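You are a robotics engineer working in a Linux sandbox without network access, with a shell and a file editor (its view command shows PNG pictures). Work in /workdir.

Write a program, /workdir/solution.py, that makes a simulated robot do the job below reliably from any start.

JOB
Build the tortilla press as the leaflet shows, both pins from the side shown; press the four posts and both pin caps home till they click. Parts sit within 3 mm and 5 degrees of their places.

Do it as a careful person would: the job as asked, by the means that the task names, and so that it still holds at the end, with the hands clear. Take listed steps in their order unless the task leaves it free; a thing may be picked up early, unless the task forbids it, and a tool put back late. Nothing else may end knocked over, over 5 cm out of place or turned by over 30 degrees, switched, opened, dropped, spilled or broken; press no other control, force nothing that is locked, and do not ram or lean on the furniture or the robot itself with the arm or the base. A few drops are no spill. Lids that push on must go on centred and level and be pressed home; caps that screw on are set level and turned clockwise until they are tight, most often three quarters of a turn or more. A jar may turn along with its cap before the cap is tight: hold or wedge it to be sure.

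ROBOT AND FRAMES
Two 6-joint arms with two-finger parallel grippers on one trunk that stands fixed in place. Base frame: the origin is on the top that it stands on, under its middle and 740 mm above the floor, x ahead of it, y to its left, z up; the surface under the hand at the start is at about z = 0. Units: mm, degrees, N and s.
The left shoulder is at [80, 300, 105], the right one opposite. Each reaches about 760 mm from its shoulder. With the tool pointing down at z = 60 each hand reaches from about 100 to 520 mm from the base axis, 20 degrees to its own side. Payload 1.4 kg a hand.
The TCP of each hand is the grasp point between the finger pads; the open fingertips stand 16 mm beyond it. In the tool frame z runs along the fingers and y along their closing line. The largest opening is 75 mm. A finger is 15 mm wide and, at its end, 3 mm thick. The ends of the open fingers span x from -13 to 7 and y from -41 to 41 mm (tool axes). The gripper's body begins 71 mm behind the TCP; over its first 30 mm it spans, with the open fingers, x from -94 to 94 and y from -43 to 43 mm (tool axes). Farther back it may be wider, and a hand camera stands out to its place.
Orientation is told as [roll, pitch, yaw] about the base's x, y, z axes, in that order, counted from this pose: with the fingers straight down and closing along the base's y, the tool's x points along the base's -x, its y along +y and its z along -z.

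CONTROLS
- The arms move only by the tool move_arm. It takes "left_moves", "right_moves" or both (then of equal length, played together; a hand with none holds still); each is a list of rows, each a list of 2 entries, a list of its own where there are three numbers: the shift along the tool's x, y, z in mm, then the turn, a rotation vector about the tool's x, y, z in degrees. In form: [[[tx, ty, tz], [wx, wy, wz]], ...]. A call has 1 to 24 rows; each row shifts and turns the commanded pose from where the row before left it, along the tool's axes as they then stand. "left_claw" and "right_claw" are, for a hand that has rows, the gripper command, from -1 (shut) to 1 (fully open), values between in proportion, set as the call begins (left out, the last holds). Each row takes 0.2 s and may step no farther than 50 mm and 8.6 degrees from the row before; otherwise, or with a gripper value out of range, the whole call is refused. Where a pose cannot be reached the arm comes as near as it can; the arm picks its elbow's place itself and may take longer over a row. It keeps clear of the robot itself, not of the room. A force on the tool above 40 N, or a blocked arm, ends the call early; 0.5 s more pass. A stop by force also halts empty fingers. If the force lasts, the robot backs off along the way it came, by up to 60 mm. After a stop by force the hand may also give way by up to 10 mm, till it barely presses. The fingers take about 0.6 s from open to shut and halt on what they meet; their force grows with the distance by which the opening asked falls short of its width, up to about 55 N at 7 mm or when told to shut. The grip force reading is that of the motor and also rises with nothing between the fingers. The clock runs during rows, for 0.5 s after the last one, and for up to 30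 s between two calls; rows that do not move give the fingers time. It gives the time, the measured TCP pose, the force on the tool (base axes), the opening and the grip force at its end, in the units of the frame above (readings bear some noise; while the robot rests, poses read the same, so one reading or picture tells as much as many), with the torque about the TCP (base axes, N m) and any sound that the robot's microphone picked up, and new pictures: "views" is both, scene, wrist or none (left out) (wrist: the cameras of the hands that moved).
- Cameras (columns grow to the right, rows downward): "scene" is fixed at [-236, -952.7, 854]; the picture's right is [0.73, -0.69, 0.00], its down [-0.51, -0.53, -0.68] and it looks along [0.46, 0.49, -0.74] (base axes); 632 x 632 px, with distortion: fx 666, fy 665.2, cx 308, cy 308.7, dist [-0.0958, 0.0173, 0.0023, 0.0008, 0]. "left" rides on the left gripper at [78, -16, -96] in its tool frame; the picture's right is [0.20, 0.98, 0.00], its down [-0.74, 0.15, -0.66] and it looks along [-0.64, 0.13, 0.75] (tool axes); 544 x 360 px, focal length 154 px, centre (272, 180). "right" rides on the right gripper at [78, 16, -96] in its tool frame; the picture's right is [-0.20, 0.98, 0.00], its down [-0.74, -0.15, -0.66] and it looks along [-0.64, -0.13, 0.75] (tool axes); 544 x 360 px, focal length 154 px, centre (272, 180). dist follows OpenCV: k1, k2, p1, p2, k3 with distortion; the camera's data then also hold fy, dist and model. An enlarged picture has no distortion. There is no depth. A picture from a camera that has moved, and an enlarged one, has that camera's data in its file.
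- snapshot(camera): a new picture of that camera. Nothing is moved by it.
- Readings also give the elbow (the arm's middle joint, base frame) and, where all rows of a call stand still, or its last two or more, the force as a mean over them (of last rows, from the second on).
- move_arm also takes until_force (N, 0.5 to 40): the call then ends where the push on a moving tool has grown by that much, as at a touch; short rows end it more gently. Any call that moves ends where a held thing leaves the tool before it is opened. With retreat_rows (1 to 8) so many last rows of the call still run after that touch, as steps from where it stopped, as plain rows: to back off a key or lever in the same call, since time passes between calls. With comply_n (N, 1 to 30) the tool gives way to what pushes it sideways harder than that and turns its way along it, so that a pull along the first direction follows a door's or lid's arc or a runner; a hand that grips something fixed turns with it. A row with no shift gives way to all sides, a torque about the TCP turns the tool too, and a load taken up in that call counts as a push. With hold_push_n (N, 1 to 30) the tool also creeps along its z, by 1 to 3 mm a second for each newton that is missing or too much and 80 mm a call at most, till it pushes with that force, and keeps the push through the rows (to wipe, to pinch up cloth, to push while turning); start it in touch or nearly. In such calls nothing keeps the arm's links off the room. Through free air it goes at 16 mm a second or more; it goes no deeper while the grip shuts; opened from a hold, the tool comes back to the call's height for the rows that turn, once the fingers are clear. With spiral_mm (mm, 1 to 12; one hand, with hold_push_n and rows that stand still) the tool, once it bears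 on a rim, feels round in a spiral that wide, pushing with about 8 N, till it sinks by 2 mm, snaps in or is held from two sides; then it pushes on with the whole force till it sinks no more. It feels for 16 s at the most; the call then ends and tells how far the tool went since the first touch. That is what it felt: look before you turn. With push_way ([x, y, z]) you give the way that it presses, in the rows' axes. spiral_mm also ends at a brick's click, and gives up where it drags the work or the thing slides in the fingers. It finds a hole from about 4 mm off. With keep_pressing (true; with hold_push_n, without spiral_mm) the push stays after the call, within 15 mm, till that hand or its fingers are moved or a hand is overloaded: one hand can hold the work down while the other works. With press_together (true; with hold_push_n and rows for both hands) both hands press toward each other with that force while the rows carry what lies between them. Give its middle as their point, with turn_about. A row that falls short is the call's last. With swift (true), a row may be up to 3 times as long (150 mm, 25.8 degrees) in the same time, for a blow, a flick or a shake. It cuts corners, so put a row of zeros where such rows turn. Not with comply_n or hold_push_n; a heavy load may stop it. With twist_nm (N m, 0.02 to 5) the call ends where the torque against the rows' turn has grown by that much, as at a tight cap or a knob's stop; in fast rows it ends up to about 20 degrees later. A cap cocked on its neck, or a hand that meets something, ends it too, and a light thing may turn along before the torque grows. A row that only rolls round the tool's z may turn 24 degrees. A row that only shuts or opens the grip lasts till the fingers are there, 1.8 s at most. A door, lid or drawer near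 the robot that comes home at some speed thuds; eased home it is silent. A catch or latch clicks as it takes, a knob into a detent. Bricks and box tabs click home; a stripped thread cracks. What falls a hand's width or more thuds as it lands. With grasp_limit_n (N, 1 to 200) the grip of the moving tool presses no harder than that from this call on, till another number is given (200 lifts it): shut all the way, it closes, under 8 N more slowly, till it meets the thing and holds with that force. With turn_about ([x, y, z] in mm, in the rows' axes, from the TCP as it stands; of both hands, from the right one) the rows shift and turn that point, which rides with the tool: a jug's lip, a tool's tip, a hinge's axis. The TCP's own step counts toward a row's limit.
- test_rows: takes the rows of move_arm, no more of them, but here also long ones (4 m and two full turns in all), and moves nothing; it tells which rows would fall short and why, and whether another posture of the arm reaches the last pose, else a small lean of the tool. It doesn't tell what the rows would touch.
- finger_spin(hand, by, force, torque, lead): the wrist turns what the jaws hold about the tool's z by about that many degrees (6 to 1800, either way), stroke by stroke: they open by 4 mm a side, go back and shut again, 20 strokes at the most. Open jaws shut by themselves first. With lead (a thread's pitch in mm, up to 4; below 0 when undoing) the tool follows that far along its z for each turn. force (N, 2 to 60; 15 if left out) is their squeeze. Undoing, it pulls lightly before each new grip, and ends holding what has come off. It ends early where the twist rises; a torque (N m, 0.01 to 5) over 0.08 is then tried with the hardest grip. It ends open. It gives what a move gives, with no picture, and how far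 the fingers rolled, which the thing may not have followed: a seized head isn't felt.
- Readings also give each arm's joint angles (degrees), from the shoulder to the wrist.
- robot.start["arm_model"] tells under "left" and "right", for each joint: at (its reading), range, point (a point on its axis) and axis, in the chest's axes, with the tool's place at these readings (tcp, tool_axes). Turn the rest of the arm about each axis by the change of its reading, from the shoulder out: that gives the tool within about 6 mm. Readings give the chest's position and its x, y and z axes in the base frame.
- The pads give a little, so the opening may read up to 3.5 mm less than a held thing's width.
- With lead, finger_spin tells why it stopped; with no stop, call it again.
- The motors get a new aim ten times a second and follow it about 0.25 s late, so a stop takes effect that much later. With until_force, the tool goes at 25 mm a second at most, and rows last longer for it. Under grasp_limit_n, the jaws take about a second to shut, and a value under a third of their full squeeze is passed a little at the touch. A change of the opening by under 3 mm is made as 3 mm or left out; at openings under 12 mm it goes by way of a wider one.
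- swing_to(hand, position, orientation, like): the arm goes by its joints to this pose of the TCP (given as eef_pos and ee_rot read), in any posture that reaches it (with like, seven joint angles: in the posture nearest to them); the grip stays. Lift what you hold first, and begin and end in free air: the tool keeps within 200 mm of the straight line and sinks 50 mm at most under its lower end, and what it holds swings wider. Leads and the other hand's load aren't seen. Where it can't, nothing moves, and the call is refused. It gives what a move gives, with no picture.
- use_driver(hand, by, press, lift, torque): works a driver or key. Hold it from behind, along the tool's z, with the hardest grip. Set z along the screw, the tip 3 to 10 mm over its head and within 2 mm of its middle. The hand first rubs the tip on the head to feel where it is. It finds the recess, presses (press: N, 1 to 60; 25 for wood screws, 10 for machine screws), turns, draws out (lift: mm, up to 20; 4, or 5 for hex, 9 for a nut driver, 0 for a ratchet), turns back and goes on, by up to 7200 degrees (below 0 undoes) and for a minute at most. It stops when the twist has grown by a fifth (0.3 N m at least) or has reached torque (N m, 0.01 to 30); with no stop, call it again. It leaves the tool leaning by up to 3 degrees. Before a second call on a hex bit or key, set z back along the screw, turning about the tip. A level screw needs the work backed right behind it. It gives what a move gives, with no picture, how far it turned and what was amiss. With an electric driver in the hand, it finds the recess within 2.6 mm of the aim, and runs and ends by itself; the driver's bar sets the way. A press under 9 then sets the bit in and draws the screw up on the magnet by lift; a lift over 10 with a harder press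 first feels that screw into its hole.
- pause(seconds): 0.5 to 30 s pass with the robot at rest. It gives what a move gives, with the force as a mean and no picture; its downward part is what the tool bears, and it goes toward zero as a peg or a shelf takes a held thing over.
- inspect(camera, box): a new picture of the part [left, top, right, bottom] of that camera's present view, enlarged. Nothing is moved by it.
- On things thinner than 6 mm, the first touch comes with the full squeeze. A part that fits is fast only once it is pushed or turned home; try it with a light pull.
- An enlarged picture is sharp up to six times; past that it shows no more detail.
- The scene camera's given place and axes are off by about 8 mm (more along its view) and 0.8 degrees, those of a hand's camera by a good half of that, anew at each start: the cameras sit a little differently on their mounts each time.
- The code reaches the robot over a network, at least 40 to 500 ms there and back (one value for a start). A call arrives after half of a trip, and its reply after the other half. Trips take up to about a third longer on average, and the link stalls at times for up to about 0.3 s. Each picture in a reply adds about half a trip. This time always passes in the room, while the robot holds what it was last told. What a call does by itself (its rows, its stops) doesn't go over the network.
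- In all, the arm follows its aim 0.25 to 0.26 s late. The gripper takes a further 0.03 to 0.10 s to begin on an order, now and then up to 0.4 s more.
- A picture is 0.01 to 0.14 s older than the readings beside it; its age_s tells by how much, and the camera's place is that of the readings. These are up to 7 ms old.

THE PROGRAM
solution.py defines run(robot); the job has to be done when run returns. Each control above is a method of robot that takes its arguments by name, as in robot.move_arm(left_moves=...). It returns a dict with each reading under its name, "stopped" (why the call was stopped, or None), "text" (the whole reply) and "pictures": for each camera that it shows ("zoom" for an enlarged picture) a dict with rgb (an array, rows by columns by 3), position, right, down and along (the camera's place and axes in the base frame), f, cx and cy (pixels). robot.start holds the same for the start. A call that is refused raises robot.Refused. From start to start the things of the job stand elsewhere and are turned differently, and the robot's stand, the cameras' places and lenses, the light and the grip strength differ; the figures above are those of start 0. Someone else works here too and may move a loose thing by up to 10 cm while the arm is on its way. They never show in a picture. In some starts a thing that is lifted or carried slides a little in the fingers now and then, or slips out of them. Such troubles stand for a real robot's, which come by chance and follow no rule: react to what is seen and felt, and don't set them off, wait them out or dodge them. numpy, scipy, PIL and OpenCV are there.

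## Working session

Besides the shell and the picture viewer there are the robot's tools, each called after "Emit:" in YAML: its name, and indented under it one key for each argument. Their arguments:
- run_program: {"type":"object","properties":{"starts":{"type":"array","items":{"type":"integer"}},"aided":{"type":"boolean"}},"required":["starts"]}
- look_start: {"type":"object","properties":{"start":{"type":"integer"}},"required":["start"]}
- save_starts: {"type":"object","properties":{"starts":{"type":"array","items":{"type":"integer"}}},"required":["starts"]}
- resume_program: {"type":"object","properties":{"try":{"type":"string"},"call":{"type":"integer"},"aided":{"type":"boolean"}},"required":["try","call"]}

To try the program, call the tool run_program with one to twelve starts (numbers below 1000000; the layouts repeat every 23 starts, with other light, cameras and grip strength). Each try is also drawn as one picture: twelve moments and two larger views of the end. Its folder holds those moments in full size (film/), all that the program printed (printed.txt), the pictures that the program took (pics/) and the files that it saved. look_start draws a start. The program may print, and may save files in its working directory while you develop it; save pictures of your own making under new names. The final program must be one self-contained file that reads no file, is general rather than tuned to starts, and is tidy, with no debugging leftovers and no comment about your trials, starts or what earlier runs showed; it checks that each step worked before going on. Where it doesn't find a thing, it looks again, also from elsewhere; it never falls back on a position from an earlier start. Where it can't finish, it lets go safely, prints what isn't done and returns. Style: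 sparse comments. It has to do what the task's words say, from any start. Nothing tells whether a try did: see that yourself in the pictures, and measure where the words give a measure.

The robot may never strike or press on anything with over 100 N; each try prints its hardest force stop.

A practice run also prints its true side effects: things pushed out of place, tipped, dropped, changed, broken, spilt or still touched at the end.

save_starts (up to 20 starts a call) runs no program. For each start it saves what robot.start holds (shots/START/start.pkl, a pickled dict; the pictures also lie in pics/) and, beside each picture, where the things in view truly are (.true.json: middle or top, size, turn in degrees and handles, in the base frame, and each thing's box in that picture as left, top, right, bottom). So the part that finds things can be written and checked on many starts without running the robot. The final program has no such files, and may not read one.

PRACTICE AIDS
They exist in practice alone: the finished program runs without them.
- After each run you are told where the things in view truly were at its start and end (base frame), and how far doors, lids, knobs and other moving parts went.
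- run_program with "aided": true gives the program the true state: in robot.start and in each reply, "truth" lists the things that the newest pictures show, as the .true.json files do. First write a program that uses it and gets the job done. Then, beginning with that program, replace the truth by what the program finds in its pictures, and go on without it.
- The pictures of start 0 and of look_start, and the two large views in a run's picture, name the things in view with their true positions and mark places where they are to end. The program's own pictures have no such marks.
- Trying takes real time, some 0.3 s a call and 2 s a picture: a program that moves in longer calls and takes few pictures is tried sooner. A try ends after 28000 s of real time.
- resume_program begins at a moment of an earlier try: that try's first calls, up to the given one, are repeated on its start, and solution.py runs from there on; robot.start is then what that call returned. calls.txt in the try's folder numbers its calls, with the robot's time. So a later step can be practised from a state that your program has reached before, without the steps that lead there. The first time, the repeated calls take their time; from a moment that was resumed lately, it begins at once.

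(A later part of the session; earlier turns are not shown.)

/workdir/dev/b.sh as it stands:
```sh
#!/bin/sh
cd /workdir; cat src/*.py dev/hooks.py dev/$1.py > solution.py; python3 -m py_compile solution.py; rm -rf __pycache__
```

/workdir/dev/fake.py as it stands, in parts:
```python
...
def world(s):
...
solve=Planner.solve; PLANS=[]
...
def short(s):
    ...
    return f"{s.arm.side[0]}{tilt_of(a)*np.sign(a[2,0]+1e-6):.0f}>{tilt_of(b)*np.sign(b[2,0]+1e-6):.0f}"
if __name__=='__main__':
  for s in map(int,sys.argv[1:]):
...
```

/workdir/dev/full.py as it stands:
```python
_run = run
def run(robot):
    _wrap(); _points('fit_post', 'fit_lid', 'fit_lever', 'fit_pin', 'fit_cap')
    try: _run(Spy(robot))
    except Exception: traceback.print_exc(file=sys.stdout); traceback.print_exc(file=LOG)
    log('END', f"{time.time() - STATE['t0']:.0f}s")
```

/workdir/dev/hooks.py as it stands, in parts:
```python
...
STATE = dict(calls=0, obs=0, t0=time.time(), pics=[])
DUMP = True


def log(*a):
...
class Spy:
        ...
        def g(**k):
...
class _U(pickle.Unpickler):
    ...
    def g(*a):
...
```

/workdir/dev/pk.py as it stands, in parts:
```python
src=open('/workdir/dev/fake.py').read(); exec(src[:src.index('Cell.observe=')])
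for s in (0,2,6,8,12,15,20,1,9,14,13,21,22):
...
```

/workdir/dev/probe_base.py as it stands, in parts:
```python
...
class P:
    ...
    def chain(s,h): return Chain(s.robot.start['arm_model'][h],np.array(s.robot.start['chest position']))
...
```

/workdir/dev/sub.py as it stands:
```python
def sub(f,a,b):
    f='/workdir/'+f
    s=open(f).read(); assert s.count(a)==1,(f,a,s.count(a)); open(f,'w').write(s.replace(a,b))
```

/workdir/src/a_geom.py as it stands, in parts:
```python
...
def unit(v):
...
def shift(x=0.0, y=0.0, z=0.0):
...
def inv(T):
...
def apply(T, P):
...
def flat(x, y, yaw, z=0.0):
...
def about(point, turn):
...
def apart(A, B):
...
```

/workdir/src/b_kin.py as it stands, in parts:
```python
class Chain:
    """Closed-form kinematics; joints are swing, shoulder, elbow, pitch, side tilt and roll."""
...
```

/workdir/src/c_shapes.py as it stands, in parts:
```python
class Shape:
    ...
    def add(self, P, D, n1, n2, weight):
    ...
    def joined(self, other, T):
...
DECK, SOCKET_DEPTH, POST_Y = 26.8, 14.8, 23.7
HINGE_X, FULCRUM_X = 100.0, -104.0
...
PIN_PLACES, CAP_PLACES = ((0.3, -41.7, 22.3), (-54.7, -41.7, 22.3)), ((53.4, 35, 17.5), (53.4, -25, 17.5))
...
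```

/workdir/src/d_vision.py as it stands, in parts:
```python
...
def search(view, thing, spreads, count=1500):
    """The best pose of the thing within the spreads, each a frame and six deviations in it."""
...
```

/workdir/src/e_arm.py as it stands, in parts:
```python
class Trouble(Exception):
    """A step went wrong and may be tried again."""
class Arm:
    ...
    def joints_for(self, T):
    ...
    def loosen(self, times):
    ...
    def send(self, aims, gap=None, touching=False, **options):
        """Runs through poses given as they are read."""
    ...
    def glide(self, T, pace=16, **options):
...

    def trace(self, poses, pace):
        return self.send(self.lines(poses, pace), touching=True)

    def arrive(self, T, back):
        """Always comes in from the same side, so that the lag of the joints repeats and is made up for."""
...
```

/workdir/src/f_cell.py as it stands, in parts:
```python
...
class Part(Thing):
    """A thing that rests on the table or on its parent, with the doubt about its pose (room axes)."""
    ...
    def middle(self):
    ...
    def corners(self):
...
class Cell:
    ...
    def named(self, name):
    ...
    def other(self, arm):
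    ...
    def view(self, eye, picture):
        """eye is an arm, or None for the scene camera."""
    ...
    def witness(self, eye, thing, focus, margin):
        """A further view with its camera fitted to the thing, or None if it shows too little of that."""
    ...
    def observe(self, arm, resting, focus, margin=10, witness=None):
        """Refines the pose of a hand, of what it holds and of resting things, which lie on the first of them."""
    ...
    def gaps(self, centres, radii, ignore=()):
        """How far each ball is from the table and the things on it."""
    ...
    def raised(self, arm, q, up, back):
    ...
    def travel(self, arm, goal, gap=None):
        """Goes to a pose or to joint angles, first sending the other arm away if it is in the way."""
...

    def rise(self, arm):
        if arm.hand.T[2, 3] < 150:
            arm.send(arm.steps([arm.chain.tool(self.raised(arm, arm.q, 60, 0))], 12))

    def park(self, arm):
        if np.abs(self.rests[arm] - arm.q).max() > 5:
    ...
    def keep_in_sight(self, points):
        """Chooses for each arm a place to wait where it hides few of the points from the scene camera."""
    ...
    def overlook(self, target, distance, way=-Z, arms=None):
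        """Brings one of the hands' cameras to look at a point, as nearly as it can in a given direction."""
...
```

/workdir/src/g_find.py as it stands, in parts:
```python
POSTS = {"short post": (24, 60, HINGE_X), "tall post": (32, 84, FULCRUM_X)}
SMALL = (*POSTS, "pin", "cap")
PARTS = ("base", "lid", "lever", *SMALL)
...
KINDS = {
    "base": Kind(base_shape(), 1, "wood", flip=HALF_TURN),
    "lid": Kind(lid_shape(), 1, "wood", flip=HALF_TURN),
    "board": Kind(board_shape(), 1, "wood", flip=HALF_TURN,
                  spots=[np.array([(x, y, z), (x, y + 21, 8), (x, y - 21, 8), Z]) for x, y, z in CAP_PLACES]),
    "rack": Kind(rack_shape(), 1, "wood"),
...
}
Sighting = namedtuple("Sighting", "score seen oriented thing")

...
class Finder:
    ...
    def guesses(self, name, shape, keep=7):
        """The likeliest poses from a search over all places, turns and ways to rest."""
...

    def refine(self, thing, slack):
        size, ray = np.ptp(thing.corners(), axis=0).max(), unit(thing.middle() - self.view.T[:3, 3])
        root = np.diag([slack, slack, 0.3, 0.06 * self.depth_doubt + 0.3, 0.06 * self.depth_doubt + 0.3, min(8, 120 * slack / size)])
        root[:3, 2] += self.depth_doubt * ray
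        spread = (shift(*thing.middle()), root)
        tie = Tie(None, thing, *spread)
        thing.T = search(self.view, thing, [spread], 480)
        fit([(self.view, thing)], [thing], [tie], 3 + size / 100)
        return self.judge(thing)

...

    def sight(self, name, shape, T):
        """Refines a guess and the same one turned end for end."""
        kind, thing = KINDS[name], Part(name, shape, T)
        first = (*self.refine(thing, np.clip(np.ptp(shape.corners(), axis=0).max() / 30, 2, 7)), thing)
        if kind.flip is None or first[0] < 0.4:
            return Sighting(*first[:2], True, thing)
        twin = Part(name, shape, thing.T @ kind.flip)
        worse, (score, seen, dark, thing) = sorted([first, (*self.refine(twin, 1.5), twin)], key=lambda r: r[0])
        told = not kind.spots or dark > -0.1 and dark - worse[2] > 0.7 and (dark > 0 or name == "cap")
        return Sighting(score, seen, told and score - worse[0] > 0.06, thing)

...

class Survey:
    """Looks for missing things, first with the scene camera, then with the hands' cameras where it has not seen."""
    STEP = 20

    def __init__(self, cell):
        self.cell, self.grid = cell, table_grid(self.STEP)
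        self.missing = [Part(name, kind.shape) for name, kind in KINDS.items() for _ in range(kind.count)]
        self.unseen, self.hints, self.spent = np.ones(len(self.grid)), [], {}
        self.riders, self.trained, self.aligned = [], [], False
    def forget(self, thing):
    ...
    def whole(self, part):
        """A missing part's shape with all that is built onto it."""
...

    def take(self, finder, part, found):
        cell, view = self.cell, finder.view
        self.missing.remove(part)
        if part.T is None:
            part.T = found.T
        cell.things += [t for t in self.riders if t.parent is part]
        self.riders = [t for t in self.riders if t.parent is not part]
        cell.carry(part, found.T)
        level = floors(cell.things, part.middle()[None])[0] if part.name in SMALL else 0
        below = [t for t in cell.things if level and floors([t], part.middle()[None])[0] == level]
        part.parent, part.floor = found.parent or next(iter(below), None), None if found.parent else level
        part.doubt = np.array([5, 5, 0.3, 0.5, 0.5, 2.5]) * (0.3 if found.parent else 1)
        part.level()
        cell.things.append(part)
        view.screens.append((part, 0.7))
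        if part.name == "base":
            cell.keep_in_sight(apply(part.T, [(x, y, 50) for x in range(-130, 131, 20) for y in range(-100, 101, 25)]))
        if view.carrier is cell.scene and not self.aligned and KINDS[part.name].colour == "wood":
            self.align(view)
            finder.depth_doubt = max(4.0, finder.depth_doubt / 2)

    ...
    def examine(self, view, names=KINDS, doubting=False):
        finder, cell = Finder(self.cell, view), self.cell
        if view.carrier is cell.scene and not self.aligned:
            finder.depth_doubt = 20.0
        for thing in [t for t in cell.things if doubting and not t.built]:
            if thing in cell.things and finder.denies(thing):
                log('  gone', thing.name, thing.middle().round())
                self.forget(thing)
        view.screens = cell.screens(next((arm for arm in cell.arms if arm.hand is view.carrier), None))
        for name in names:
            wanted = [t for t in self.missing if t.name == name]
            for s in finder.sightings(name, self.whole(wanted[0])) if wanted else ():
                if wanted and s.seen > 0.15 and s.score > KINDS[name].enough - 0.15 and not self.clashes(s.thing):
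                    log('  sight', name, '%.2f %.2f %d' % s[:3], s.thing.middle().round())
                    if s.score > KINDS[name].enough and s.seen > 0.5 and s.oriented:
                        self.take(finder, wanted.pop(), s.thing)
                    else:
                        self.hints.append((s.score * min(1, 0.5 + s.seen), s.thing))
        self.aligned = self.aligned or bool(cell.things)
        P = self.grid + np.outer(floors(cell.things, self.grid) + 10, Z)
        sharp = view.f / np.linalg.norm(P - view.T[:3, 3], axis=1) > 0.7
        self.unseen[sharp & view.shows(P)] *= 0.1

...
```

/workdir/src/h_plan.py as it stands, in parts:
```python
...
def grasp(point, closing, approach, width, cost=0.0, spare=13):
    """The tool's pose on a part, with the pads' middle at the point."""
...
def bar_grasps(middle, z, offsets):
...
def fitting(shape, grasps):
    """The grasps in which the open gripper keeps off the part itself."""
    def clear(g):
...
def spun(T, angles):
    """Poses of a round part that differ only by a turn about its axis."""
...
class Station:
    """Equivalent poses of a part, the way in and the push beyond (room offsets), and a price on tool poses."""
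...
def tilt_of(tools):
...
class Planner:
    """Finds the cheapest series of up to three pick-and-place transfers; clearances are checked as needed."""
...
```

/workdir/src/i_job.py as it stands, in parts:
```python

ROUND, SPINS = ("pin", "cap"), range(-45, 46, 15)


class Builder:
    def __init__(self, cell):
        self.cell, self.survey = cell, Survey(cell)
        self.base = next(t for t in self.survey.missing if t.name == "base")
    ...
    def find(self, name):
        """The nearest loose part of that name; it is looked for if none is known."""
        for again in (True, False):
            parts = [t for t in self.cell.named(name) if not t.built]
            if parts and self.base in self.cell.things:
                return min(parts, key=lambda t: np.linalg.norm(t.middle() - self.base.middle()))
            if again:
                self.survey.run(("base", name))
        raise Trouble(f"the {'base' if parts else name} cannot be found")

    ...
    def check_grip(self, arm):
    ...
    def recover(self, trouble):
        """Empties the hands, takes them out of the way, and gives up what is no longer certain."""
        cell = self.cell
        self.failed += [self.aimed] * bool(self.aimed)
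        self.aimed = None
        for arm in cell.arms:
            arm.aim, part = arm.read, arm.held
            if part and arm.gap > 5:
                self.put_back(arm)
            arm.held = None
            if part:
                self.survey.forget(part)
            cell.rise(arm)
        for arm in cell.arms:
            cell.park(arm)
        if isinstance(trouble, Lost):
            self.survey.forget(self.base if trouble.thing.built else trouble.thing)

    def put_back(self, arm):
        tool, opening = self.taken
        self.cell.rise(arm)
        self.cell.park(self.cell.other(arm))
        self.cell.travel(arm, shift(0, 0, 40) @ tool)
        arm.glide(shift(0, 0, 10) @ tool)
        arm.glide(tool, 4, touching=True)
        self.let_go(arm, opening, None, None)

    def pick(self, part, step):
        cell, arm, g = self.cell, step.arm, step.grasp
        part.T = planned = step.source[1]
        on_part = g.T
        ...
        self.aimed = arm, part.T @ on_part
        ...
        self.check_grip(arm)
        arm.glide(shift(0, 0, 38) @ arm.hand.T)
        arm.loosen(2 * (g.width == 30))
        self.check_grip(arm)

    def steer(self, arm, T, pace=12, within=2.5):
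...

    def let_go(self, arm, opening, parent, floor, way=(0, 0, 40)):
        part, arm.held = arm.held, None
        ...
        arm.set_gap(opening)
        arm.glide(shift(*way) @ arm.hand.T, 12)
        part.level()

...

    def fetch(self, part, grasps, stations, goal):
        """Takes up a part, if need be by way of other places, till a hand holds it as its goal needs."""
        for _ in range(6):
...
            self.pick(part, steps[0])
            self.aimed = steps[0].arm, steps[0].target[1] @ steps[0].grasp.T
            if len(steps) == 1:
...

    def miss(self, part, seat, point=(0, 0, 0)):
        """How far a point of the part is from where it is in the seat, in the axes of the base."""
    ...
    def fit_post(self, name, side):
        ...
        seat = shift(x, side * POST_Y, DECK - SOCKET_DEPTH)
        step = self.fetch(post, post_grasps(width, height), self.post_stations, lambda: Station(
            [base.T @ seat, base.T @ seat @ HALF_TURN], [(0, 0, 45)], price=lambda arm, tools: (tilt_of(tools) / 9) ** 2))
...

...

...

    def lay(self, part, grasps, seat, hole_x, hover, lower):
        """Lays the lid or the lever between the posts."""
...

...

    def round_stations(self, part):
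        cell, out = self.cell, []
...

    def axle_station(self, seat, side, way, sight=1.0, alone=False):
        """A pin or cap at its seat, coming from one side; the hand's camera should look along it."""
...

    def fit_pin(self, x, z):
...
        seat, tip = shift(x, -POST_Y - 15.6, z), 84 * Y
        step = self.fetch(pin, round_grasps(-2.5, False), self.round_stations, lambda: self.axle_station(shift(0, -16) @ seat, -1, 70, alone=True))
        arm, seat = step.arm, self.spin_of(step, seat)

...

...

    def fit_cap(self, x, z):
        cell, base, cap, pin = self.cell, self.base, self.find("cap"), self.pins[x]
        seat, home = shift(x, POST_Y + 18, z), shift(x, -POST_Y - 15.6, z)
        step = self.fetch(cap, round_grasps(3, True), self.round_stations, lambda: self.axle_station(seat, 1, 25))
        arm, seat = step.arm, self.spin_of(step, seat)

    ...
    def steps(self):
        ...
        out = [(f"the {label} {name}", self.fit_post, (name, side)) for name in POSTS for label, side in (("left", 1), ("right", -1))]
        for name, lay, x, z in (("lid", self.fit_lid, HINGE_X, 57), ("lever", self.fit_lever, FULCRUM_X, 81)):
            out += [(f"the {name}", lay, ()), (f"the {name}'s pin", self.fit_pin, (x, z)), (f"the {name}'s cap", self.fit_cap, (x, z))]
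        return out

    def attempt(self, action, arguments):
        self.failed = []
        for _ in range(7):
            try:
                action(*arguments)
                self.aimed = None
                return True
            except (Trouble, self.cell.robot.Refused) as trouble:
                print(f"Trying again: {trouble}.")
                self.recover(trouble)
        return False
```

View /workdir/dev/o.jpg

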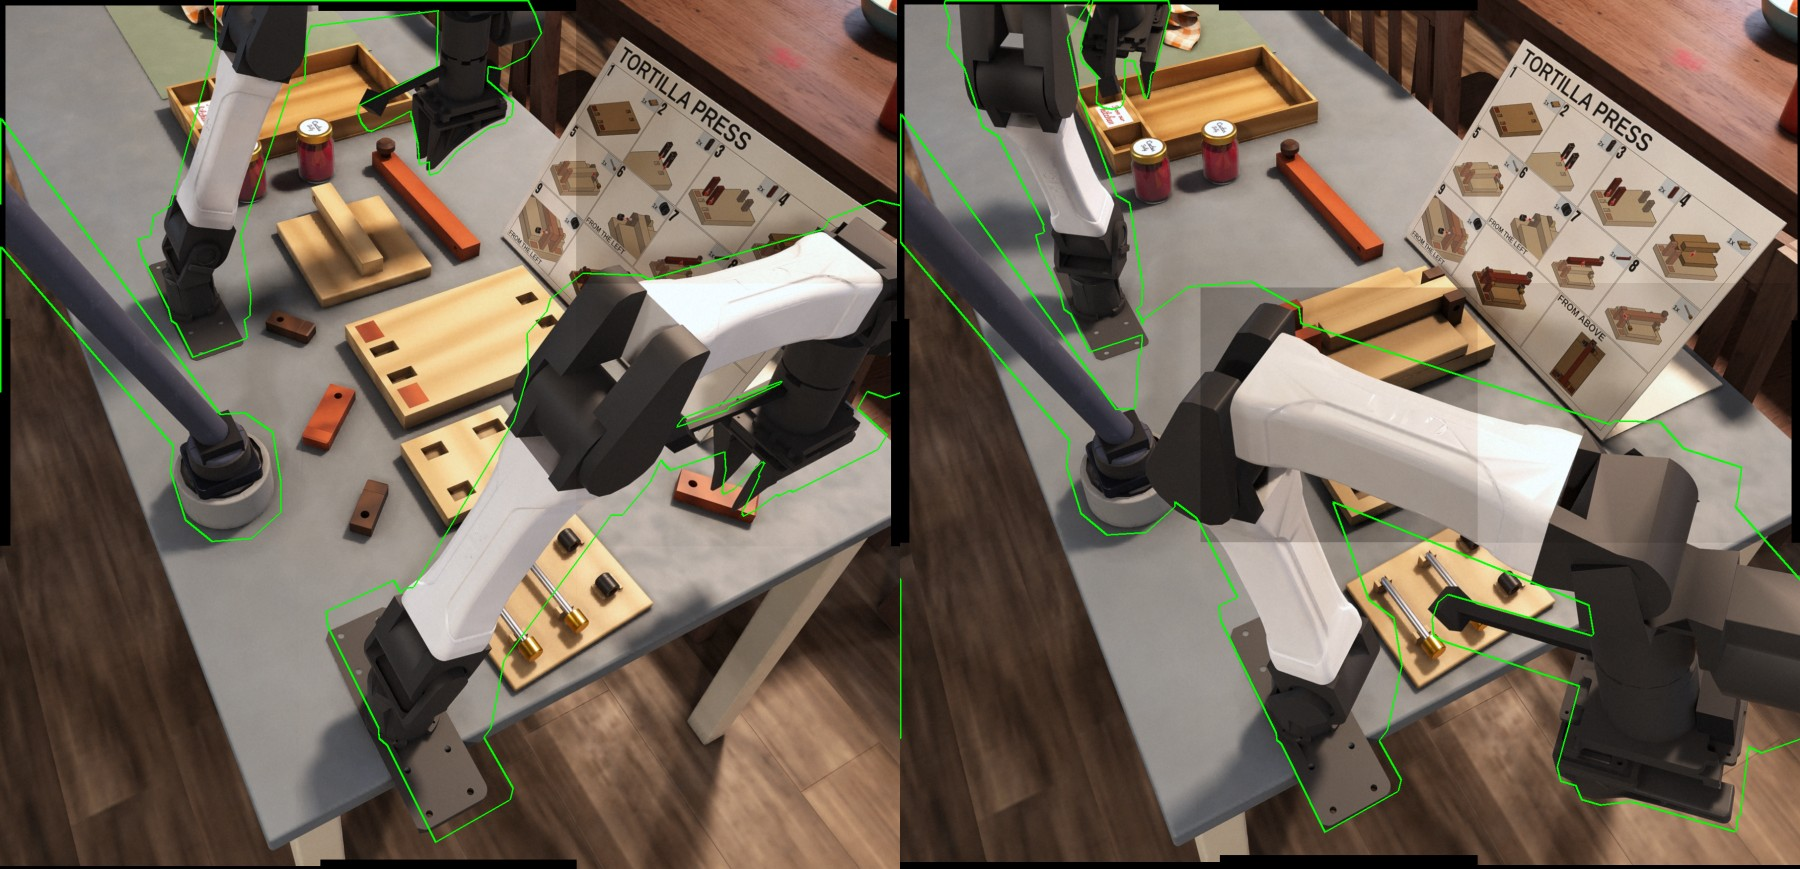

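```bash
cd /workdir; cat > /tmp/e.py <<'E'
exec(open('/workdir/dev/sub.py').read())
j='src/i_job.py'; g='src/g_find.py'; f='src/f_cell.py'; a='src/e_arm.py'
s=open('/workdir/'+j).read()
s=s[:s.index('    def lay(self')]+'''    def look_at_press(self, arm, *parts):
        cell, base = self.cell, self.base
        focus = np.vstack([t.corners() for t in (base, *parts, arm.held) if t])
        cell.observe(arm, [base, *parts], base.corners(), 10, cell.witness(None, base, focus, 10))

    def crookedness(self, part):
        """How far the hole of the lid or lever is off along the press, and its free end across."""
        bar = BARS[part.name]
        return np.array([self.miss(part, bar.seat, bar.x * X)[0], self.miss(part, bar.seat, -bar.x * X)[1]])

    def roll_in(self, arm, part):
        """Brings a bar between its posts, rolled, so that one lower edge goes in first and guides the other."""
        base, bar = self.base, BARS[part.name]

        def edge(side):
            return np.array([88 * np.sign(bar.x), -15 * side, bar.z - 12 - bar.seat[2, 3]])

        def poised(aside, height, roll=12):
            return shift(0, aside * side, 27 + height) @ bar.seat @ about(edge(side), bar.pitch * Y) @ about(edge(side), roll * side * X)

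        def tool(T):
            return base.T @ T @ inv(arm.grip)

        def look(T):
            self.check_grip(arm)
            self.look_at_press(arm)
            log('  roll', part.name, side, self.miss(part, T, edge(side)).round(1), self.miss(part, T, -edge(side)).round(1), arm.force)
            return self.miss(part, T, edge(side))

        slacks = {}
        for side in (-1, 1):
            slacks[side] = arm.chain.slack(arm.joints_for(tool(poised(0, 0))))
        side = max(slacks, key=slacks.get)
        self.cell.travel(arm, tool(shift(*bar.hover) @ bar.seat))
        look(shift(*bar.hover) @ bar.seat)
        ready, dipped = poised(4.5, bar.clear), poised(4.5, -4.5)
        for _ in range(4):
            for _ in range(6):
                for _ in range(3):
                    arm.arrive(tool(ready), base.T[:3, :3] @ (0.4 * bar.hover[0], 0, 10))
                    if (np.abs(self.miss(part, ready, edge(side))) < (1, 1.6, 3)).all():
                        break
                if (np.abs(look(ready)) < (1.3, 2, 3)).all():
                    break
            arm.glide(tool(dipped), 6, touching=True)
            off = look(dipped)
            if off[2] < 5:
                extra = shift(0, -off[1], -max(off[2], 0))
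                arm.trace([tool(extra @ T) for T in (dipped, poised(-4, -4.5), poised(-3.5, -5.5, 0), poised(-1, -14, 0))], 4)
                if look(poised(0, -14, 0))[2] < 7:
                    return
            arm.glide(tool(ready), 6, touching=True)
        raise Trouble(f"the {part.name} does not go between its posts")

    def set_down(self, arm, part, opening):
        base, bar, fix = self.base, BARS[part.name], np.zeros(2)
        scale = (0.3 if bar.x in self.pins else 1, 0.65)
        for _ in range(4):
            for _ in range(4):
                turn = about(bar.x * X, -np.degrees(fix[1] / bar.x / 2) * Z)
                arm.glide(base.T @ shift(fix[0], 0, 0.3) @ bar.seat @ turn @ inv(arm.grip), 3, touching=True)
                if np.abs(self.crookedness(part) * scale).max() < 0.7:
                    break
                fix = np.clip(fix - self.crookedness(part) * 0.8, -5, 5)
            self.check_grip(arm)
            self.look_at_press(arm)
            log('  set', part.name, fix.round(1), self.crookedness(part).round(1), self.miss(part, bar.seat).round(1), arm.force)
            if np.abs(self.crookedness(part) * scale).max() < 1.1:
                break
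        self.let_go(arm, opening, base, None)
        part.doubt = np.array([2, 2, 2, 1, 1, 1.0])
        self.look_at_press(arm, part)

    def lay(self, name):
        """Lays the lid or the lever between its posts, or puts it straight if it lies there already."""
        base, bar = self.base, BARS[name]
        part = next((t for t in self.cell.named(name) if t.built), None) or self.find(name)
        for tries in range(4):
            off = np.abs(self.miss(part, bar.seat, bar.x * X))
            inside = (off < (9, 3, 5)).all() and apart(part.T, base.T @ bar.seat)[1] < 8
            log('  lay', name, off.round(1), self.crookedness(part).round(1))
            if inside and (np.abs(self.crookedness(part)) < np.add((1.6 + (bar.x in self.pins), 2.6), 0.4 * tries)).all():
                part.built = True
                return
            goal = Station([base.T @ bar.seat], [(0, 0, 40), base.T[:3, :3] @ bar.hover], price=lambda arm, tools: (tilt_of(tools) / 30) ** 2)
            step = self.fetch(part, fitting(part.shape, bar_grasps(*bar.hold)), self.table_stations, goal, 0 if inside else 38)
            if not inside:
                self.roll_in(step.arm, part)
            self.set_down(step.arm, part, step.grasp.opening)
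        raise Trouble(f"the {name} does not lie straight")

    def review(self, name):
        """Takes a new look at the lid or the lever, and puts it straight if need be."""
        cell, part = self.cell, self.cell.named(name)[0]
        for arm in cell.arms:
            cell.park(arm)
        arm = cell.overlook(self.base.middle(), 290)
        if arm:
            part.doubt = np.array([1.5, 2.5, 0.5, 0.3, 0.3, 1.2])
            self.look_at_press(arm, part)
        self.lay(name)

'''+s[s.index('    def round_stations'):]
open('/workdir/'+j,'w').write(s)
sub(j,'''    def fetch(self, part, grasps, stations, goal):''','''    def fetch(self, part, grasps, stations, goal, lift=38):''')
sub(j,'''            steps = Planner(self.cell, part, grasps, [Station(spun(part.T, SPINS) if part.name in ROUND else [part.T])] + stations(part) + [goal()], self.failed).solve()
            self.pick(part, steps[0])
''','''            source = Station(spun(part.T, SPINS) if part.name in ROUND else [part.T])
            steps = Planner(self.cell, part, grasps, [source, *(stations(part) if lift else []), goal], self.failed).solve()
            self.pick(part, steps[0], lift)
''')
sub(j,'self.post_stations, lambda: Station(','self.post_stations, Station(')
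sub(j,'self.round_stations, lambda: self.axle_station(shift','self.round_stations, self.axle_station(shift')
sub(j,'self.round_stations, lambda: self.axle_station(seat','self.round_stations, self.axle_station(seat')
sub(j,'def pick(self, part, step):','def pick(self, part, step, lift):')
sub(j,'''        arm.glide(shift(0, 0, 38) @ arm.hand.T)
        arm.loosen(2 * (g.width == 30))
        self.check_grip(arm)
''','''        if lift:
            arm.lift(lift)
            arm.loosen(2 * (part.name in BARS))
            self.check_grip(arm)
''')
sub(j,'''    def let_go(self, arm, opening, parent, floor, way=(0, 0, 40)):''','''    def let_go(self, arm, opening, parent, floor):''')
sub(j,'''        arm.glide(shift(*way) @ arm.hand.T, 12)
''','''        arm.lift(40)
''')
sub(j,'''            if part and arm.gap > 5:
                self.put_back(arm)
            arm.held = None
            if part:
                self.survey.forget(part)
            cell.rise(arm)
''','''            if part and part.built:
                self.let_go(arm, self.taken[1], self.base, None)
            elif part:
                if arm.gap > 5:
                    self.put_back(arm)
                arm.held = None
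                self.survey.forget(part)
            if arm.hand.T[2, 3] < 150:
                arm.lift(45)
''')
sub(j,'''        self.cell.rise(arm)
        self.cell.park(self''','''        arm.lift(55)
        self.cell.park(self''')
sub(j,'''        for name, lay, x, z in (("lid", self.fit_lid, HINGE_X, 57), ("lever", self.fit_lever, FULCRUM_X, 81)):
            out += [(f"the {name}", lay, ()), (f"the {name}'s pin", self.fit_pin, (x, z)), (f"the {name}'s cap", self.fit_cap, (x, z))]
''','''        for name in BARS:
            out += [(f"the {name}", self.lay, (name,)), (f"the {name}'s pin", self.fit_pin, (name,)),
                    (f"the {name}'s cap", self.fit_cap, (name,)), (f"the check of the {name}", self.review, (name,))]
''')
sub(j,'''    def fit_pin(self, x, z):
        cell, base, pin = self.cell, self.base, self.find("pin")
''','''    def fit_pin(self, name):
        if self.failed:
            self.review(name)
        cell, base, pin, x, z = self.cell, self.base, self.find("pin"), BARS[name].x, BARS[name].z
''')
sub(j,'''    def fit_cap(self, x, z):
        cell, base, cap, pin = self.cell, self.base, self.find("cap"), self.pins[x]
''','''    def fit_cap(self, name):
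        cell, base, cap, x, z = self.cell, self.base, self.find("cap"), BARS[name].x, BARS[name].z
        pin = self.pins[x]
''')
sub(j,'''        self.failed = []
        for _ in range(7):
            try:
                action(*arguments)
                self.aimed = None
                return True
            except (Trouble, self.cell.robot.Refused) as trouble:
                print(f"Trying again: {trouble}.")
                self.recover(trouble)
        return False
''','''        self.failed, patience, trouble = [], 8, None
        while patience > 0:
            try:
                if trouble:
                    self.recover(trouble)
                action(*arguments)
                self.aimed = None
                return True
            except (Trouble, self.cell.robot.Refused) as error:
                print(f"Trouble: {error}.")
                trouble, patience = error, patience - (4 if isinstance(error, Missing) else 1)
        return False
''')
sub(j,'''raise Trouble(f"the {'base' if parts''','''raise Missing(f"the {'base' if parts''')
sub(j,'''ROUND, SPINS = ("pin", "cap"), range(-45, 46, 15)
''','''ROUND, SPINS = ("pin", "cap"), range(-45, 46, 15)


class Missing(Trouble):
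    """A part was not found in a whole search."""
''')
sub(f,'''    def rise(self, arm):
        if arm.hand.T[2, 3] < 150:
            arm.send(arm.steps([arm.chain.tool(self.raised(arm, arm.q, 60, 0))], 12))

''','')
sub(a,'''    def trace(self''','''    def lift(self, height):
        q = np.clip(self.joints_for(shift(0, 0, height) @ self.hand.T), Chain.LOW - 2, Chain.HIGH + 2)
        self.send(self.steps([self.chain.tool(q)], 14))

    def trace(self''')
sub(g,'''SMALL = (*POSTS''','''Bar = namedtuple("Bar", "seat x z hold hover clear pitch")
BARS = {"lid": Bar(shift(0, 0, DECK), HINGE_X, 57, (4.5, 32, (-10, 0, 10)), (18, 0, 70), 26, 0),
        "lever": Bar(shift(0, 0, DECK + 42), FULCRUM_X, 81, (15, 14, (-12, 0, 12)), (0, 0, 52), 9, 4)}
SMALL = (*POSTS''')
sub(g,'''    def refine(self, thing, slack):
        size, ray = np.ptp(thing.corners(), axis=0).max(), unit(thing.middle() - self.view.T[:3, 3])
        root = np.diag([slack, slack, 0.3, 0.06 * self.depth_doubt + 0.3, 0.06 * self.depth_doubt + 0.3, min(8, 120 * slack / size)])
''','''    def refine(self, thing, slack, lean=0.0):
        size, ray = np.ptp(thing.corners(), axis=0).max(), unit(thing.middle() - self.view.T[:3, 3])
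        tilt = lean + 0.06 * self.depth_doubt + 0.3
        root = np.diag([slack, slack, 0.3 + lean * size / 200, tilt, tilt, min(8, 120 * slack / size)])
''')
sub(g,'thing.T = search(self.view, thing, [spread], 480)','thing.T = search(self.view, thing, [spread], 1800 if lean else 480)')
s=open('/workdir/'+g).read()
s=s[:s.index('    def sight(self')]+'''    def sight(self, name, shape, T, lean=0.0):
        """Refines a guess and the same one turned end for end; with lean it need not lie flat."""
        kind, thing = KINDS[name], Part(name, shape, T)
        slack = np.clip(np.ptp(shape.corners(), axis=0).max() / 30, 2, 7) * (1 + lean / 10)
        first = (*self.refine(thing, slack, lean), thing)
        if kind.flip is None or first[0] < 0.4:
            return Sighting(*first[:2], True, not lean, thing)
        twin = Part(name, shape, thing.T @ kind.flip)
        worse, (score, seen, dark, thing) = sorted([first, (*self.refine(twin, 1.5), twin)], key=lambda r: r[0])
        told = not kind.spots or dark > -0.1 and dark - worse[2] > 0.7 and (dark > 0 or name == "cap")
        return Sighting(score, seen, told and score - worse[0] > 0.06, not lean, thing)

    def sightings(self, part, shape):
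        name, enough = part.name, KINDS[part.name].enough
        holders = self.cell.named("base" if name in BARS else "board")
        places = [shift(*p) for p in {"pin": PIN_PLACES, "cap": CAP_PLACES}.get(name, ())]
        out = [self.sight(name, shape, T) for T in self.guesses(name, shape)] if holders or not places else []
        if name in PARTS[1:]:
            doubtful = sorted([s for s in out if 0.4 < s.score < enough and s.seen > 0.6], key=lambda s: -s.score)
            for T in [s.thing.T for s in doubtful[:2]] + self.fallen(part):
                s = self.sight(name, shape, T, 9)
                if -7 < s.thing.corners()[:, 2].min() < 75:
                    out.append(s._replace(score=s.score - 0.04))
        if name == "base" and part.T is not None:
            s = self.sight(name, shape, part.T)
            out.append(s._replace(score=s.score + 0.25, oriented=True) if apart(s.thing.T, part.T)[1] < 10 else s)
        for holder in holders:
            for place in [BARS[name].seat] if name in BARS and part.T is not None else places:
                thing = Part(name, shape, holder.T @ place, holder)
                score, seen, _ = self.refine(thing, 2.5 if name in BARS else 0.8)
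                out.append(Sighting(score + (0.1 if name in BARS else 0.27), seen, True, False, thing))
        return sorted(out, key=lambda s: -s.score)

    def fallen(self, part):
        """Where a part that has been lost would first touch something if it fell straight down."""
        if part.T is None:
            return []
        P = apply(part.T, part.shape.edges[::10, :3])
        drop = next((d for d in range(0, 400, 3) if self.cell.gaps(P - d * Z, np.zeros(len(P))).min() < 0), 0)
        return [shift(0, 0, -drop) @ part.T]


'''+s[s.index('class Survey:'):]
open('/workdir/'+g,'w').write(s)
sub(g,'"score seen oriented thing"','"score seen oriented flat thing"')
sub(g,'finder.sightings(name, self.whole(wanted[0]))','finder.sightings(wanted[-1], self.whole(wanted[-1]))')
sub(g,'self.take(finder, wanted.pop(), s.thing)','self.take(finder, wanted.pop(), s.thing, s.flat)')
sub(g,'def take(self, finder, part, found):','def take(self, finder, part, found, lies_flat):')
sub(g,'''        part.parent, part.floor = found.parent or next(iter(below), None), None if found.parent else level
        part.doubt = np.array([5, 5, 0.3, 0.5, 0.5, 2.5]) * (0.3 if found.parent else 1)
''','''        part.parent, part.floor = found.parent or next(iter(below), None), level if lies_flat else None
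        part.doubt = np.array([5, 5, 0.3, 0.5, 0.5, 2.5] if lies_flat else [1.5, 1.5, 0.3, 0.3, 0.3, 0.8] if found.parent else [5, 5, 4, 3, 3, 3])
''')
sub(g,'if doubting and not t.built]','if doubting and not t.built and t.name != "base"]')
sub('dev/full.py',"'fit_lid', 'fit_lever', ","'lay', 'review', ")
E
python3 /tmp/e.py; cat > /tmp/e2.py <<'E'
exec(open('/workdir/dev/sub.py').read())
s=open('/workdir/dev/fake.py').read()
s=s[:s.index("if __name__")]+'''Builder.holds=staticmethod(lambda arm: True)
if __name__=='__main__':
  for s in map(int,sys.argv[1:]):
    cell=world(s); b=Builder(cell); b.base=cell.named('base')[0]; b.survey.run=lambda *a: None; out=[]; t0=time.time(); S={}
    cell.keep_in_sight(apply(b.base.T, [(x, y, 50) for x in range(-130, 131, 20) for y in range(-100, 101, 25)]))
    def ideal(name,seat):
        for t in cell.arms: t.held=None
        p=b.find(name); p.T=b.base.T@seat; p.built=True; p.parent=b.base; p.floor=None
        if name=='pin': b.pins[seat[0,3]]=p
    for n,(w,h,x) in POSTS.items():
        for side,p in zip((1,-1),cell.named(n)): cell.things.remove(p); b.base.shape=b.base.shape.joined(p.shape,shift(x,side*POST_Y,12))
    for name,bar in BARS.items():
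      for n,f,i in [(name,b.lay,bar.seat),('pin',b.fit_pin,shift(bar.x,-55,bar.z)),('cap',b.fit_cap,shift(bar.x,41.7,bar.z)),('rev',b.review,None)]:
        PLANS.clear(); e=''
        try: f(name)
        except Missing: e='(unseen)'; b.pins.setdefault(bar.x,Part('pin',KINDS['pin'].shape,b.base.T@shift(bar.x,-55,bar.z),b.base))
        except IndexError: e='(unseen)'
        except Trouble as x:
            e='!!'+str(x)+'@'+','.join(str(fr.name) for fr in traceback.extract_tb(x.__traceback__)[-3:])
            if i is not None: ideal(n,i)
        if n!='rev' or e: out.append(n+' '+(f'{PLANS[0][0]:.0f} '+','.join(map(short,PLANS[0][1])) if PLANS else '')+(' b'+short(PLANS[-1][1][0]).split('>')[0] if n=='cap' and not e else '')+e)
    print(s,b.base.T[:2,3].round(),[int(q[0]) for q in cell.rests.values()],f'{time.time()-t0:.0f}s',' | '.join(out),flush=True)
'''
open('/workdir/dev/fake.py','w').write(s)
E
python3 /tmp/e2.py; sh dev/fk.sh
```

```text
0 [ 289. -369.] [55, -115] 6s lid 7 r-5>-5 | pin 14 r-16>-5 | cap !!NOPLAN | lever 7 r-5>-5 | pin 14 r-16>-5 | cap 19 r-30>0,l-45>-57!!the right hand finds no free way@<module>,fit_cap,travel
1 [345. -28.] [130, -55] 10s lid !!NOPLAN | pin 9 r15>10 | cap 17 r0>-15,l-40>-40 br-14 | lever 16 l10>10,l-20>-20 | pin 11 r16>5 | cap 17 r0>-15,l-40>-40 br10
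2 [ 346. -217.] [55, -55] 8s lid 7 r-5>-5 | pin 12 r21>18 | cap 19 r0>0,l-45>-46 br-14 | lever 8 r-15>-15 | pin 12 r21>18 | cap 17 r0>0,l-40>-40 br-14
3 [345.  71.] [55, -70] 9s lid 14 l0>0,l-10>-10 | pin 8 r-15>-18 | cap 18 r0>-45,l-40>-40 br21 | lever 7 l-10>-10 | pin 8 r-10>-10 | cap 18 r0>-45,l-40>-40 br10
4 [340.  70.] [55, -115] 10s lid 7 l-10>-10 | pin 8 r-15>-18 | cap 18 r0>-30,l-40>-40 br21 | lever 7 l-10>-10 | pin 8 r-10>-10 | cap 18 r0>-30,l-40>-40 br10
5 [359.  68.] [55, -55] 9s lid 14 l0>0,l-10>-10 | pin 8 r-20>-22 | cap 18 r0>-45,l-40>-40 br21 | lever 7 l-15>-15 | pin 8 r-10>-10 | cap 18 r0>-45,l-40>-40 br10
6 [ 358. -328.] [55, -55] 5s lid 7 r-5>-5 | pin 13 r15>10 | cap !!NOPLAN | lever 7 r-5>-5 | pin 13 r15>0 | cap 18 r-15>0,l-40>-54 br-14
7 [357.  23.] [55, -55] 9s lid 15 l0>0,l-15>-15 | pin 8 r-15>-18 | cap 17 r0>-30,l-40>-40 br21 | lever 8 l-15>-15 | pin 8 r-15>-15 | cap 17 r0>-30,l-40>-40 br10
8 [ 318. -221.] [55, -55] 7s lid 7 r-5>-5 | pin 12 r21>18 | cap 18 r0>0,l-40>-41 br-14 | lever 8 r-20>-20 | pin 12 r21>25 | cap 17 r0>0,l-40>-40 br-14
9 [343. -10.] [55, -55] 9s lid 11 l-15>-15 | pin 8 r15>10 | cap 17 r0>-15,l-40>-40 br-14 | lever 8 l-20>-20 | pin 9 r15>0 | cap 17 r0>-15,l-40>-40 br10
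10 [340.  70.] [55, -55] 10s lid 7 l-10>-10 | pin 8 r-15>-18 | cap 18 r0>-30,l-40>-40 br21 | lever 7 l-10>-10 | pin 8 r-15>-15 | cap 18 r0>-30,l-40>-40 br10
11 [340.  70.] [55, -55] 9s lid 7 l-10>-10 | pin 8 r-15>-18 | cap 18 r0>-30,l-40>-40 br21 | lever 7 l-10>-10 | pin 8 r-10>-10 | cap 18 r0>-30,l-40>-40 br10
12 [ 340. -330.] [55, -130] 7s lid 7 r-5>-5 | pin 16 r-18>-14 | cap !!NOPLAN | lever 9 r-25>-25 | pin 15 r-18>-10 | cap 19 r-30>0,l-40>-54 br-14
13 [340.  70.] [55, -55] 9s lid 7 l-10>-10 | pin 8 r-15>-18 | cap 18 r0>-30,l-40>-40 br21 | lever 7 l-10>-10 | pin 8 r-10>-10 | cap 18 r0>-30,l-40>-40 br10
14 [297. -17.] [55, -55] 9s lid 8 l-15>-15 | pin 8 r15>0 | cap 17 r0>0,l-40>-40 br10 | lever 16 l-10>-10,l-15>-15 | pin 9 r15>0 | cap 17 r0>0,l-40>-40 br10
15 [ 340. -130.] [55, -55] 9s lid 7 r-10>-10 | pin 11 r25>20 | cap 17 r0>0,l-40>-40 br-14 | lever 13 r-35>-35 | pin 11 r25>22 | cap 17 r0>0,l-40>-40 br10
16 [356.  81.] [130, -55] 10s lid 14 l0>0,l-10>-10 | pin 8 r-20>-22 | cap 18 r0>-45,l-40>-40 br21 | lever 7 l-10>-10 | pin 8 r-10>-10 | cap 18 r0>-45,l-40>-40 br10
17 [340.  20.] [55, -70] 8s lid 8 l-15>-15 | pin 8 r-10>-14 | cap 17 r0>-30,l-40>-40 br-14 | lever 8 l-15>-15 | pin 8 r-5>-5 | cap 17 r0>-30,l-40>-40 br10
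18 [ 337. -238.] [55, -55] 7s lid 7 r-5>-5 | pin 12 r21>18 | cap 19 r0>0,l-45>-46 br-14 | lever 9 r-20>-20 | pin 12 r21>18 | cap 17 r0>0,l-40>-40 br-14
19 [340. -30.] [55, -55] 8s lid 8 l-20>-20 | pin 8 r15>10 | cap 17 r0>-15,l-40>-40 br-14 | lever 10 l-20>-20 | pin 9 r15>0 | cap 17 r0>-15,l-40>-40 br10
20 [ 328. -121.] [55, -55] 8s lid 7 r-10>-10 | pin 10 r16>5 | cap 17 r0>0,l-40>-40 br10 | lever 10 r-30>-30 | pin 11 r29>27 | cap 17 r0>0,l-40>-40 br10
21 [300.  93.] [130, -55] 16s lid 14 l0>0,l-5>-5 | pin 15 r0>4,l-11>-15 | cap 21 r0>0,r-55>-55 bl10 | lever 16 l-20>-20,l-5>-5 | pin 15 r0>4,l-11>-18 | cap 22 r0>-30,r-55>-55 bl-14
22 [334.  31.] [55, -55] 8s lid 14 l0>0,l-15>-15 | pin 8 r-15>-18 | cap 17 r0>-30,l-40>-40 br-14 | lever 7 l-15>-15 | pin 8 r-10>-10 | cap 17 r0>-30,l-40>-40 br10
```

```bash
cd /workdir; cat > /tmp/e.py <<'E'
exec(open('/workdir/dev/sub.py').read())
sub('dev/hooks.py',"DUMP = True","DUMP = True\ncv2.setNumThreads(1)")
sub('dev/full.py','''f"{time.time() - STATE['t0']:.0f}s")''','''f"{time.time() - STATE['t0']:.0f}s", f'cpu {time.process_time():.0f}s', 'MB', __import__('resource').getrusage(0).ru_maxrss // 1024)''')
E
python3 /tmp/e.py; sh dev/b.sh full; (nohup sh -c 'for i in $(seq 200); do free -m | sed -n 2p; sleep 10; done' > /tmp/mem.txt 2>&1 &) 
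```

```text
(no output)
```

Emit:
run_program:
  starts: [59,48,49,61]

```text
start 59: the program ran to its end; ended at 895 s after 557 calls; force stops 0; side effects: none; picture: runs/025_start59/film.png
truly, at the start (base frame, mm): press base middle [340.0, 70.0, 14.0], turned -90.0 degrees; press lid middle [290.0, 314.0, 21.0], turned -2.0 degrees; press lever middle [425.0, 349.0, 25.0], turned 2.0 degrees; hinge pin middle [186.0, -273.0, 22.0], turned 5.0 degrees; hinge pin middle [240.0, -268.0, 22.0], turned 5.0 degrees; short post middle [155.0, 196.0, 8.0], turned -51.0 degrees; short post middle [126.0, -93.0, 8.0], turned 45.0 degrees; tall post middle [469.0, -247.0, 8.0], turned -49.0 degrees; tall post middle [139.0, 40.0, 8.0], turned -137.0 degrees; pin cap middle [290.0, -225.0, 17.0], turned -175.0 degrees; pin cap middle [295.0, -285.0, 17.0], turned -175.0 degrees; pin board middle [240.0, -265.0, 11.0], turned -85.0 degrees; cactus jelly jar middle [320.0, 495.0, 41.0], turned -90.0 degrees; post rack middle [255.0, -95.0, 10.0], turned -90.0 degrees; cactus jelly jar middle [210.0, 495.0, 41.0], turned -90.0 degrees; tortilla press leaflet middle [595.0, 33.0, 133.0], turned -89.0 degrees
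truly, at the end (base frame, mm): press base middle [340.0, 70.0, 14.0], turned -90.0 degrees; press lid middle [352.0, 70.0, 48.0], turned -90.0 degrees; press lever middle [350.0, 70.0, 95.0], turned -90.0 degrees; hinge pin middle [236.0, 68.0, 81.0], turned 0.0 degrees; hinge pin middle [440.0, 68.0, 56.0], turned -180.0 degrees; short post middle [440.0, 94.0, 42.0], turned 90.0 degrees; short post middle [440.0, 46.0, 42.0], turned -90.0 degrees; tall post middle [236.0, 47.0, 54.0], turned -90.0 degrees; tall post middle [236.0, 94.0, 54.0], turned 90.0 degrees; pin cap middle [440.0, 112.0, 56.0], turned 180.0 degrees; pin cap middle [236.0, 111.0, 81.0], turned 180.0 degrees; cactus jelly jar middle [210.0, 495.0, 41.0], turned -90.0 degrees; cactus jelly jar middle [320.0, 495.0, 41.0], turned -90.0 degrees; gift crate middle [347.0, 665.0, 20.0], turned -90.0 degrees; pin board middle [240.0, -265.0, 11.0], turned -85.0 degrees
The press is built.

start 48: the program ran to its end; ended at 345 s after 211 calls; force stops 0; side effects: none; picture: runs/025_start48/film.png
truly, at the start (base frame, mm): press base middle [346.0, -217.0, 14.0], turned -91.0 degrees; press lid middle [221.0, 40.0, 21.0], turned -82.0 degrees; press lever middle [384.0, 34.0, 25.0], turned -1.0 degrees; hinge pin middle [245.0, -544.0, 22.0], turned -6.0 degrees; hinge pin middle [300.0, -549.0, 22.0], turned -6.0 degrees; short post middle [70.0, -591.0, 8.0], turned -46.0 degrees; short post middle [475.0, -356.0, 8.0], turned 54.0 degrees; tall post middle [385.0, -374.0, 8.0], turned 171.0 degrees; tall post middle [461.0, -478.0, 8.0], turned 131.0 degrees; pin cap middle [356.0, -516.0, 17.0], turned 174.0 degrees; pin cap middle [350.0, -576.0, 17.0],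 turned 174.0 degrees; cactus jelly jar middle [320.0, 195.0, 41.0], turned -90.0 degrees; gift crate middle [347.0, 365.0, 20.0], turned -90.0 degrees; pin board middle [300.0, -545.0, 11.0], turned -96.0 degrees; post rack middle [255.0, -395.0, 10.0], turned -90.0 degrees; cactus jelly jar middle [210.0, 195.0, 41.0], turned -90.0 degrees
truly, at the end (base frame, mm): press base middle [345.0, -217.0, 14.0], turned -91.0 degrees; press lid middle [221.0, 40.0, 21.0], turned -82.0 degrees; press lever middle [384.0, 34.0, 25.0], turned -1.0 degrees; hinge pin middle [245.0, -544.0, 22.0], turned -6.0 degrees; hinge pin middle [300.0, -549.0, 22.0], turned -6.0 degrees; short post middle [445.0, -243.0, 42.0], turned -91.0 degrees; short post middle [446.0, -195.0, 42.0], turned -91.0 degrees; tall post middle [242.0, -192.0, 54.0], turned -91.0 degrees; tall post middle [271.0, -251.0, 43.0], turned -108.0 degrees; pin cap middle [356.0, -516.0, 17.0], turned 174.0 degrees; pin cap middle [350.0, -576.0, 17.0], turned 174.0 degrees; gift crate middle [347.0, 365.0, 20.0], turned -90.0 degrees; post rack middle [255.0, -395.0, 10.0], turned -90.0 degrees; pin board middle [300.0, -545.0, 11.0], turned -96.0 degrees; cactus jelly jar middle [210.0, 195.0, 41.0], turned -90.0 degrees; cactus jelly jar middle [320.0, 195.0, 41.0], turned -90.0 degrees
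Trouble: the tall post is not seen where it was expected.
Trouble: no hand can bring the tall post to its place.
Trouble: no hand can bring the tall post to its place.
Trouble: no hand can bring the tall post to its place.
Trouble: no hand can bring the tall post to its place.
Trouble: no hand can bring the tall post to its place.
Trouble: no hand can bring the tall post to its place.
Trouble: no hand can bring the tall post to its place.
Not fitted: the right tall post, the lid, the lid's pin, the lid's cap, the check of the lid, the lever, the lever's pin, the lever's cap, the check of the lever.

start 49: the program ran to its end; ended at 1055 s after 590 calls; force stops 0; side effects: none; picture: runs/025_start49/film.png
truly, at the start (base frame, mm): press base middle [345.0, 71.0, 14.0], turned -93.0 degrees; press lid middle [271.0, 305.0, 21.0], turned 48.0 degrees; press lever middle [449.0, 351.0, 25.0], turned 8.0 degrees; hinge pin middle [315.0, -247.0, 22.0], turned -11.0 degrees; hinge pin middle [369.0, -258.0, 22.0], turned -11.0 degrees; short post middle [134.0, -226.0, 8.0], turned 86.0 degrees; short post middle [157.0, -29.0, 8.0], turned 176.0 degrees; tall post middle [113.0, -94.0, 8.0], turned 174.0 degrees; tall post middle [148.0, 30.0, 8.0], turned -12.0 degrees; pin cap middle [428.0, -230.0, 17.0], turned 169.0 degrees; pin cap middle [416.0, -289.0, 17.0], turned 169.0 degrees; pin board middle [369.0, -254.0, 11.0], turned -101.0 degrees; cactus jelly jar middle [320.0, 495.0, 41.0], turned -90.0 degrees; post rack middle [255.0, -95.0, 10.0], turned -90.0 degrees; cactus jelly jar middle [210.0, 495.0, 41.0], turned -90.0 degrees; tortilla press leaflet middle [605.0, 22.0, 133.0], turned -92.0 degrees
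truly, at the end (base frame, mm): press base middle [344.0, 72.0, 14.0], turned -93.0 degrees; press lid middle [357.0, 72.0, 48.0], turned -93.0 degrees; press lever middle [355.0, 72.0, 94.0], turned -93.0 degrees; hinge pin middle [444.0, 66.0, 56.0], turned -3.0 degrees; hinge pin middle [241.0, 75.0, 81.0], turned -3.0 degrees; short post middle [443.0, 44.0, 42.0], turned 88.0 degrees; short post middle [445.0, 92.0, 42.0], turned 87.0 degrees; tall post middle [239.0, 53.0, 54.0], turned -92.0 degrees; tall post middle [241.0, 101.0, 54.0], turned 88.0 degrees; pin cap middle [446.0, 109.0, 56.0], turned 177.0 degrees; pin cap middle [242.0, 118.0, 81.0], turned 178.0 degrees; cactus jelly jar middle [210.0, 495.0, 41.0], turned -90.0 degrees; cactus jelly jar middle [320.0, 495.0, 41.0], turned -90.0 degrees; gift crate middle [347.0, 665.0, 20.0], turned -90.0 degrees; pin board middle [369.0, -254.0, 11.0], turned -101.0 degrees
Trouble: the left hand does not get to its aim.
Trouble: the right hand does not get to its aim.
Trouble: the lid is not seen where it was expected.
The press is built.

start 61: the program ran to its end; ended at 1042 s after 604 calls; force stops 0; side effects: none; picture: runs/025_start61/film.png
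truly, at the start (base frame, mm): press base middle [340.0, -130.0, 14.0], turned -90.0 degrees; press lid middle [239.0, 98.0, 21.0], turned -39.0 degrees; press lever middle [426.0, 146.0, 25.0], turned 3.0 degrees; hinge pin middle [201.0, -456.0, 22.0], turned 7.0 degrees; hinge pin middle [256.0, -449.0, 22.0], turned 7.0 degrees; short post middle [441.0, -419.0, 8.0], turned 141.0 degrees; short post middle [142.0, -71.0, 8.0], turned 160.0 degrees; tall post middle [347.0, -296.0, 8.0], turned 78.0 degrees; tall post middle [437.0, -273.0, 8.0], turned 48.0 degrees; pin cap middle [303.0, -404.0, 17.0], turned -172.0 degrees; pin cap middle [311.0, -463.0, 17.0], turned -172.0 degrees; cactus jelly jar middle [320.0, 295.0, 41.0], turned -90.0 degrees; pin board middle [255.0, -445.0, 11.0], turned -82.0 degrees; cactus jelly jar middle [210.0, 295.0, 41.0], turned -90.0 degrees; gift crate middle [347.0, 465.0, 20.0], turned -90.0 degrees; post rack middle [255.0, -295.0, 10.0], turned -90.0 degrees
truly, at the end (base frame, mm): press base middle [340.0, -123.0, 14.0], turned -91.0 degrees; press lid middle [352.0, -122.0, 48.0], turned -91.0 degrees; press lever middle [351.0, -123.0, 94.0], turned -91.0 degrees; hinge pin middle [236.0, -124.0, 81.0], turned -1.0 degrees; hinge pin middle [440.0, -126.0, 56.0], turned 0.0 degrees; short post middle [439.0, -148.0, 42.0], turned 90.0 degrees; short post middle [440.0, -100.0, 42.0], turned -91.0 degrees; tall post middle [236.0, -98.0, 54.0], turned 89.0 degrees; tall post middle [235.0, -145.0, 54.0], turned -91.0 degrees; pin cap middle [440.0, -83.0, 56.0], turned 180.0 degrees; pin cap middle [236.0, -81.0, 81.0], turned 179.0 degrees; pin board middle [254.0, -445.0, 11.0], turned -83.0 degrees;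 gift crate middle [347.0, 465.0, 20.0], turned -90.0 degrees; cactus jelly jar middle [210.0, 295.0, 41.0], turned -90.0 degrees; cactus jelly jar middle [320.0, 295.0, 41.0], turned -90.0 degrees; post rack middle [255.0, -295.0, 10.0], turned -90.0 degrees
Trouble: the tall post is not seen where it was expected.
Trouble: the right hand does not get to its aim.
The press is built.
```

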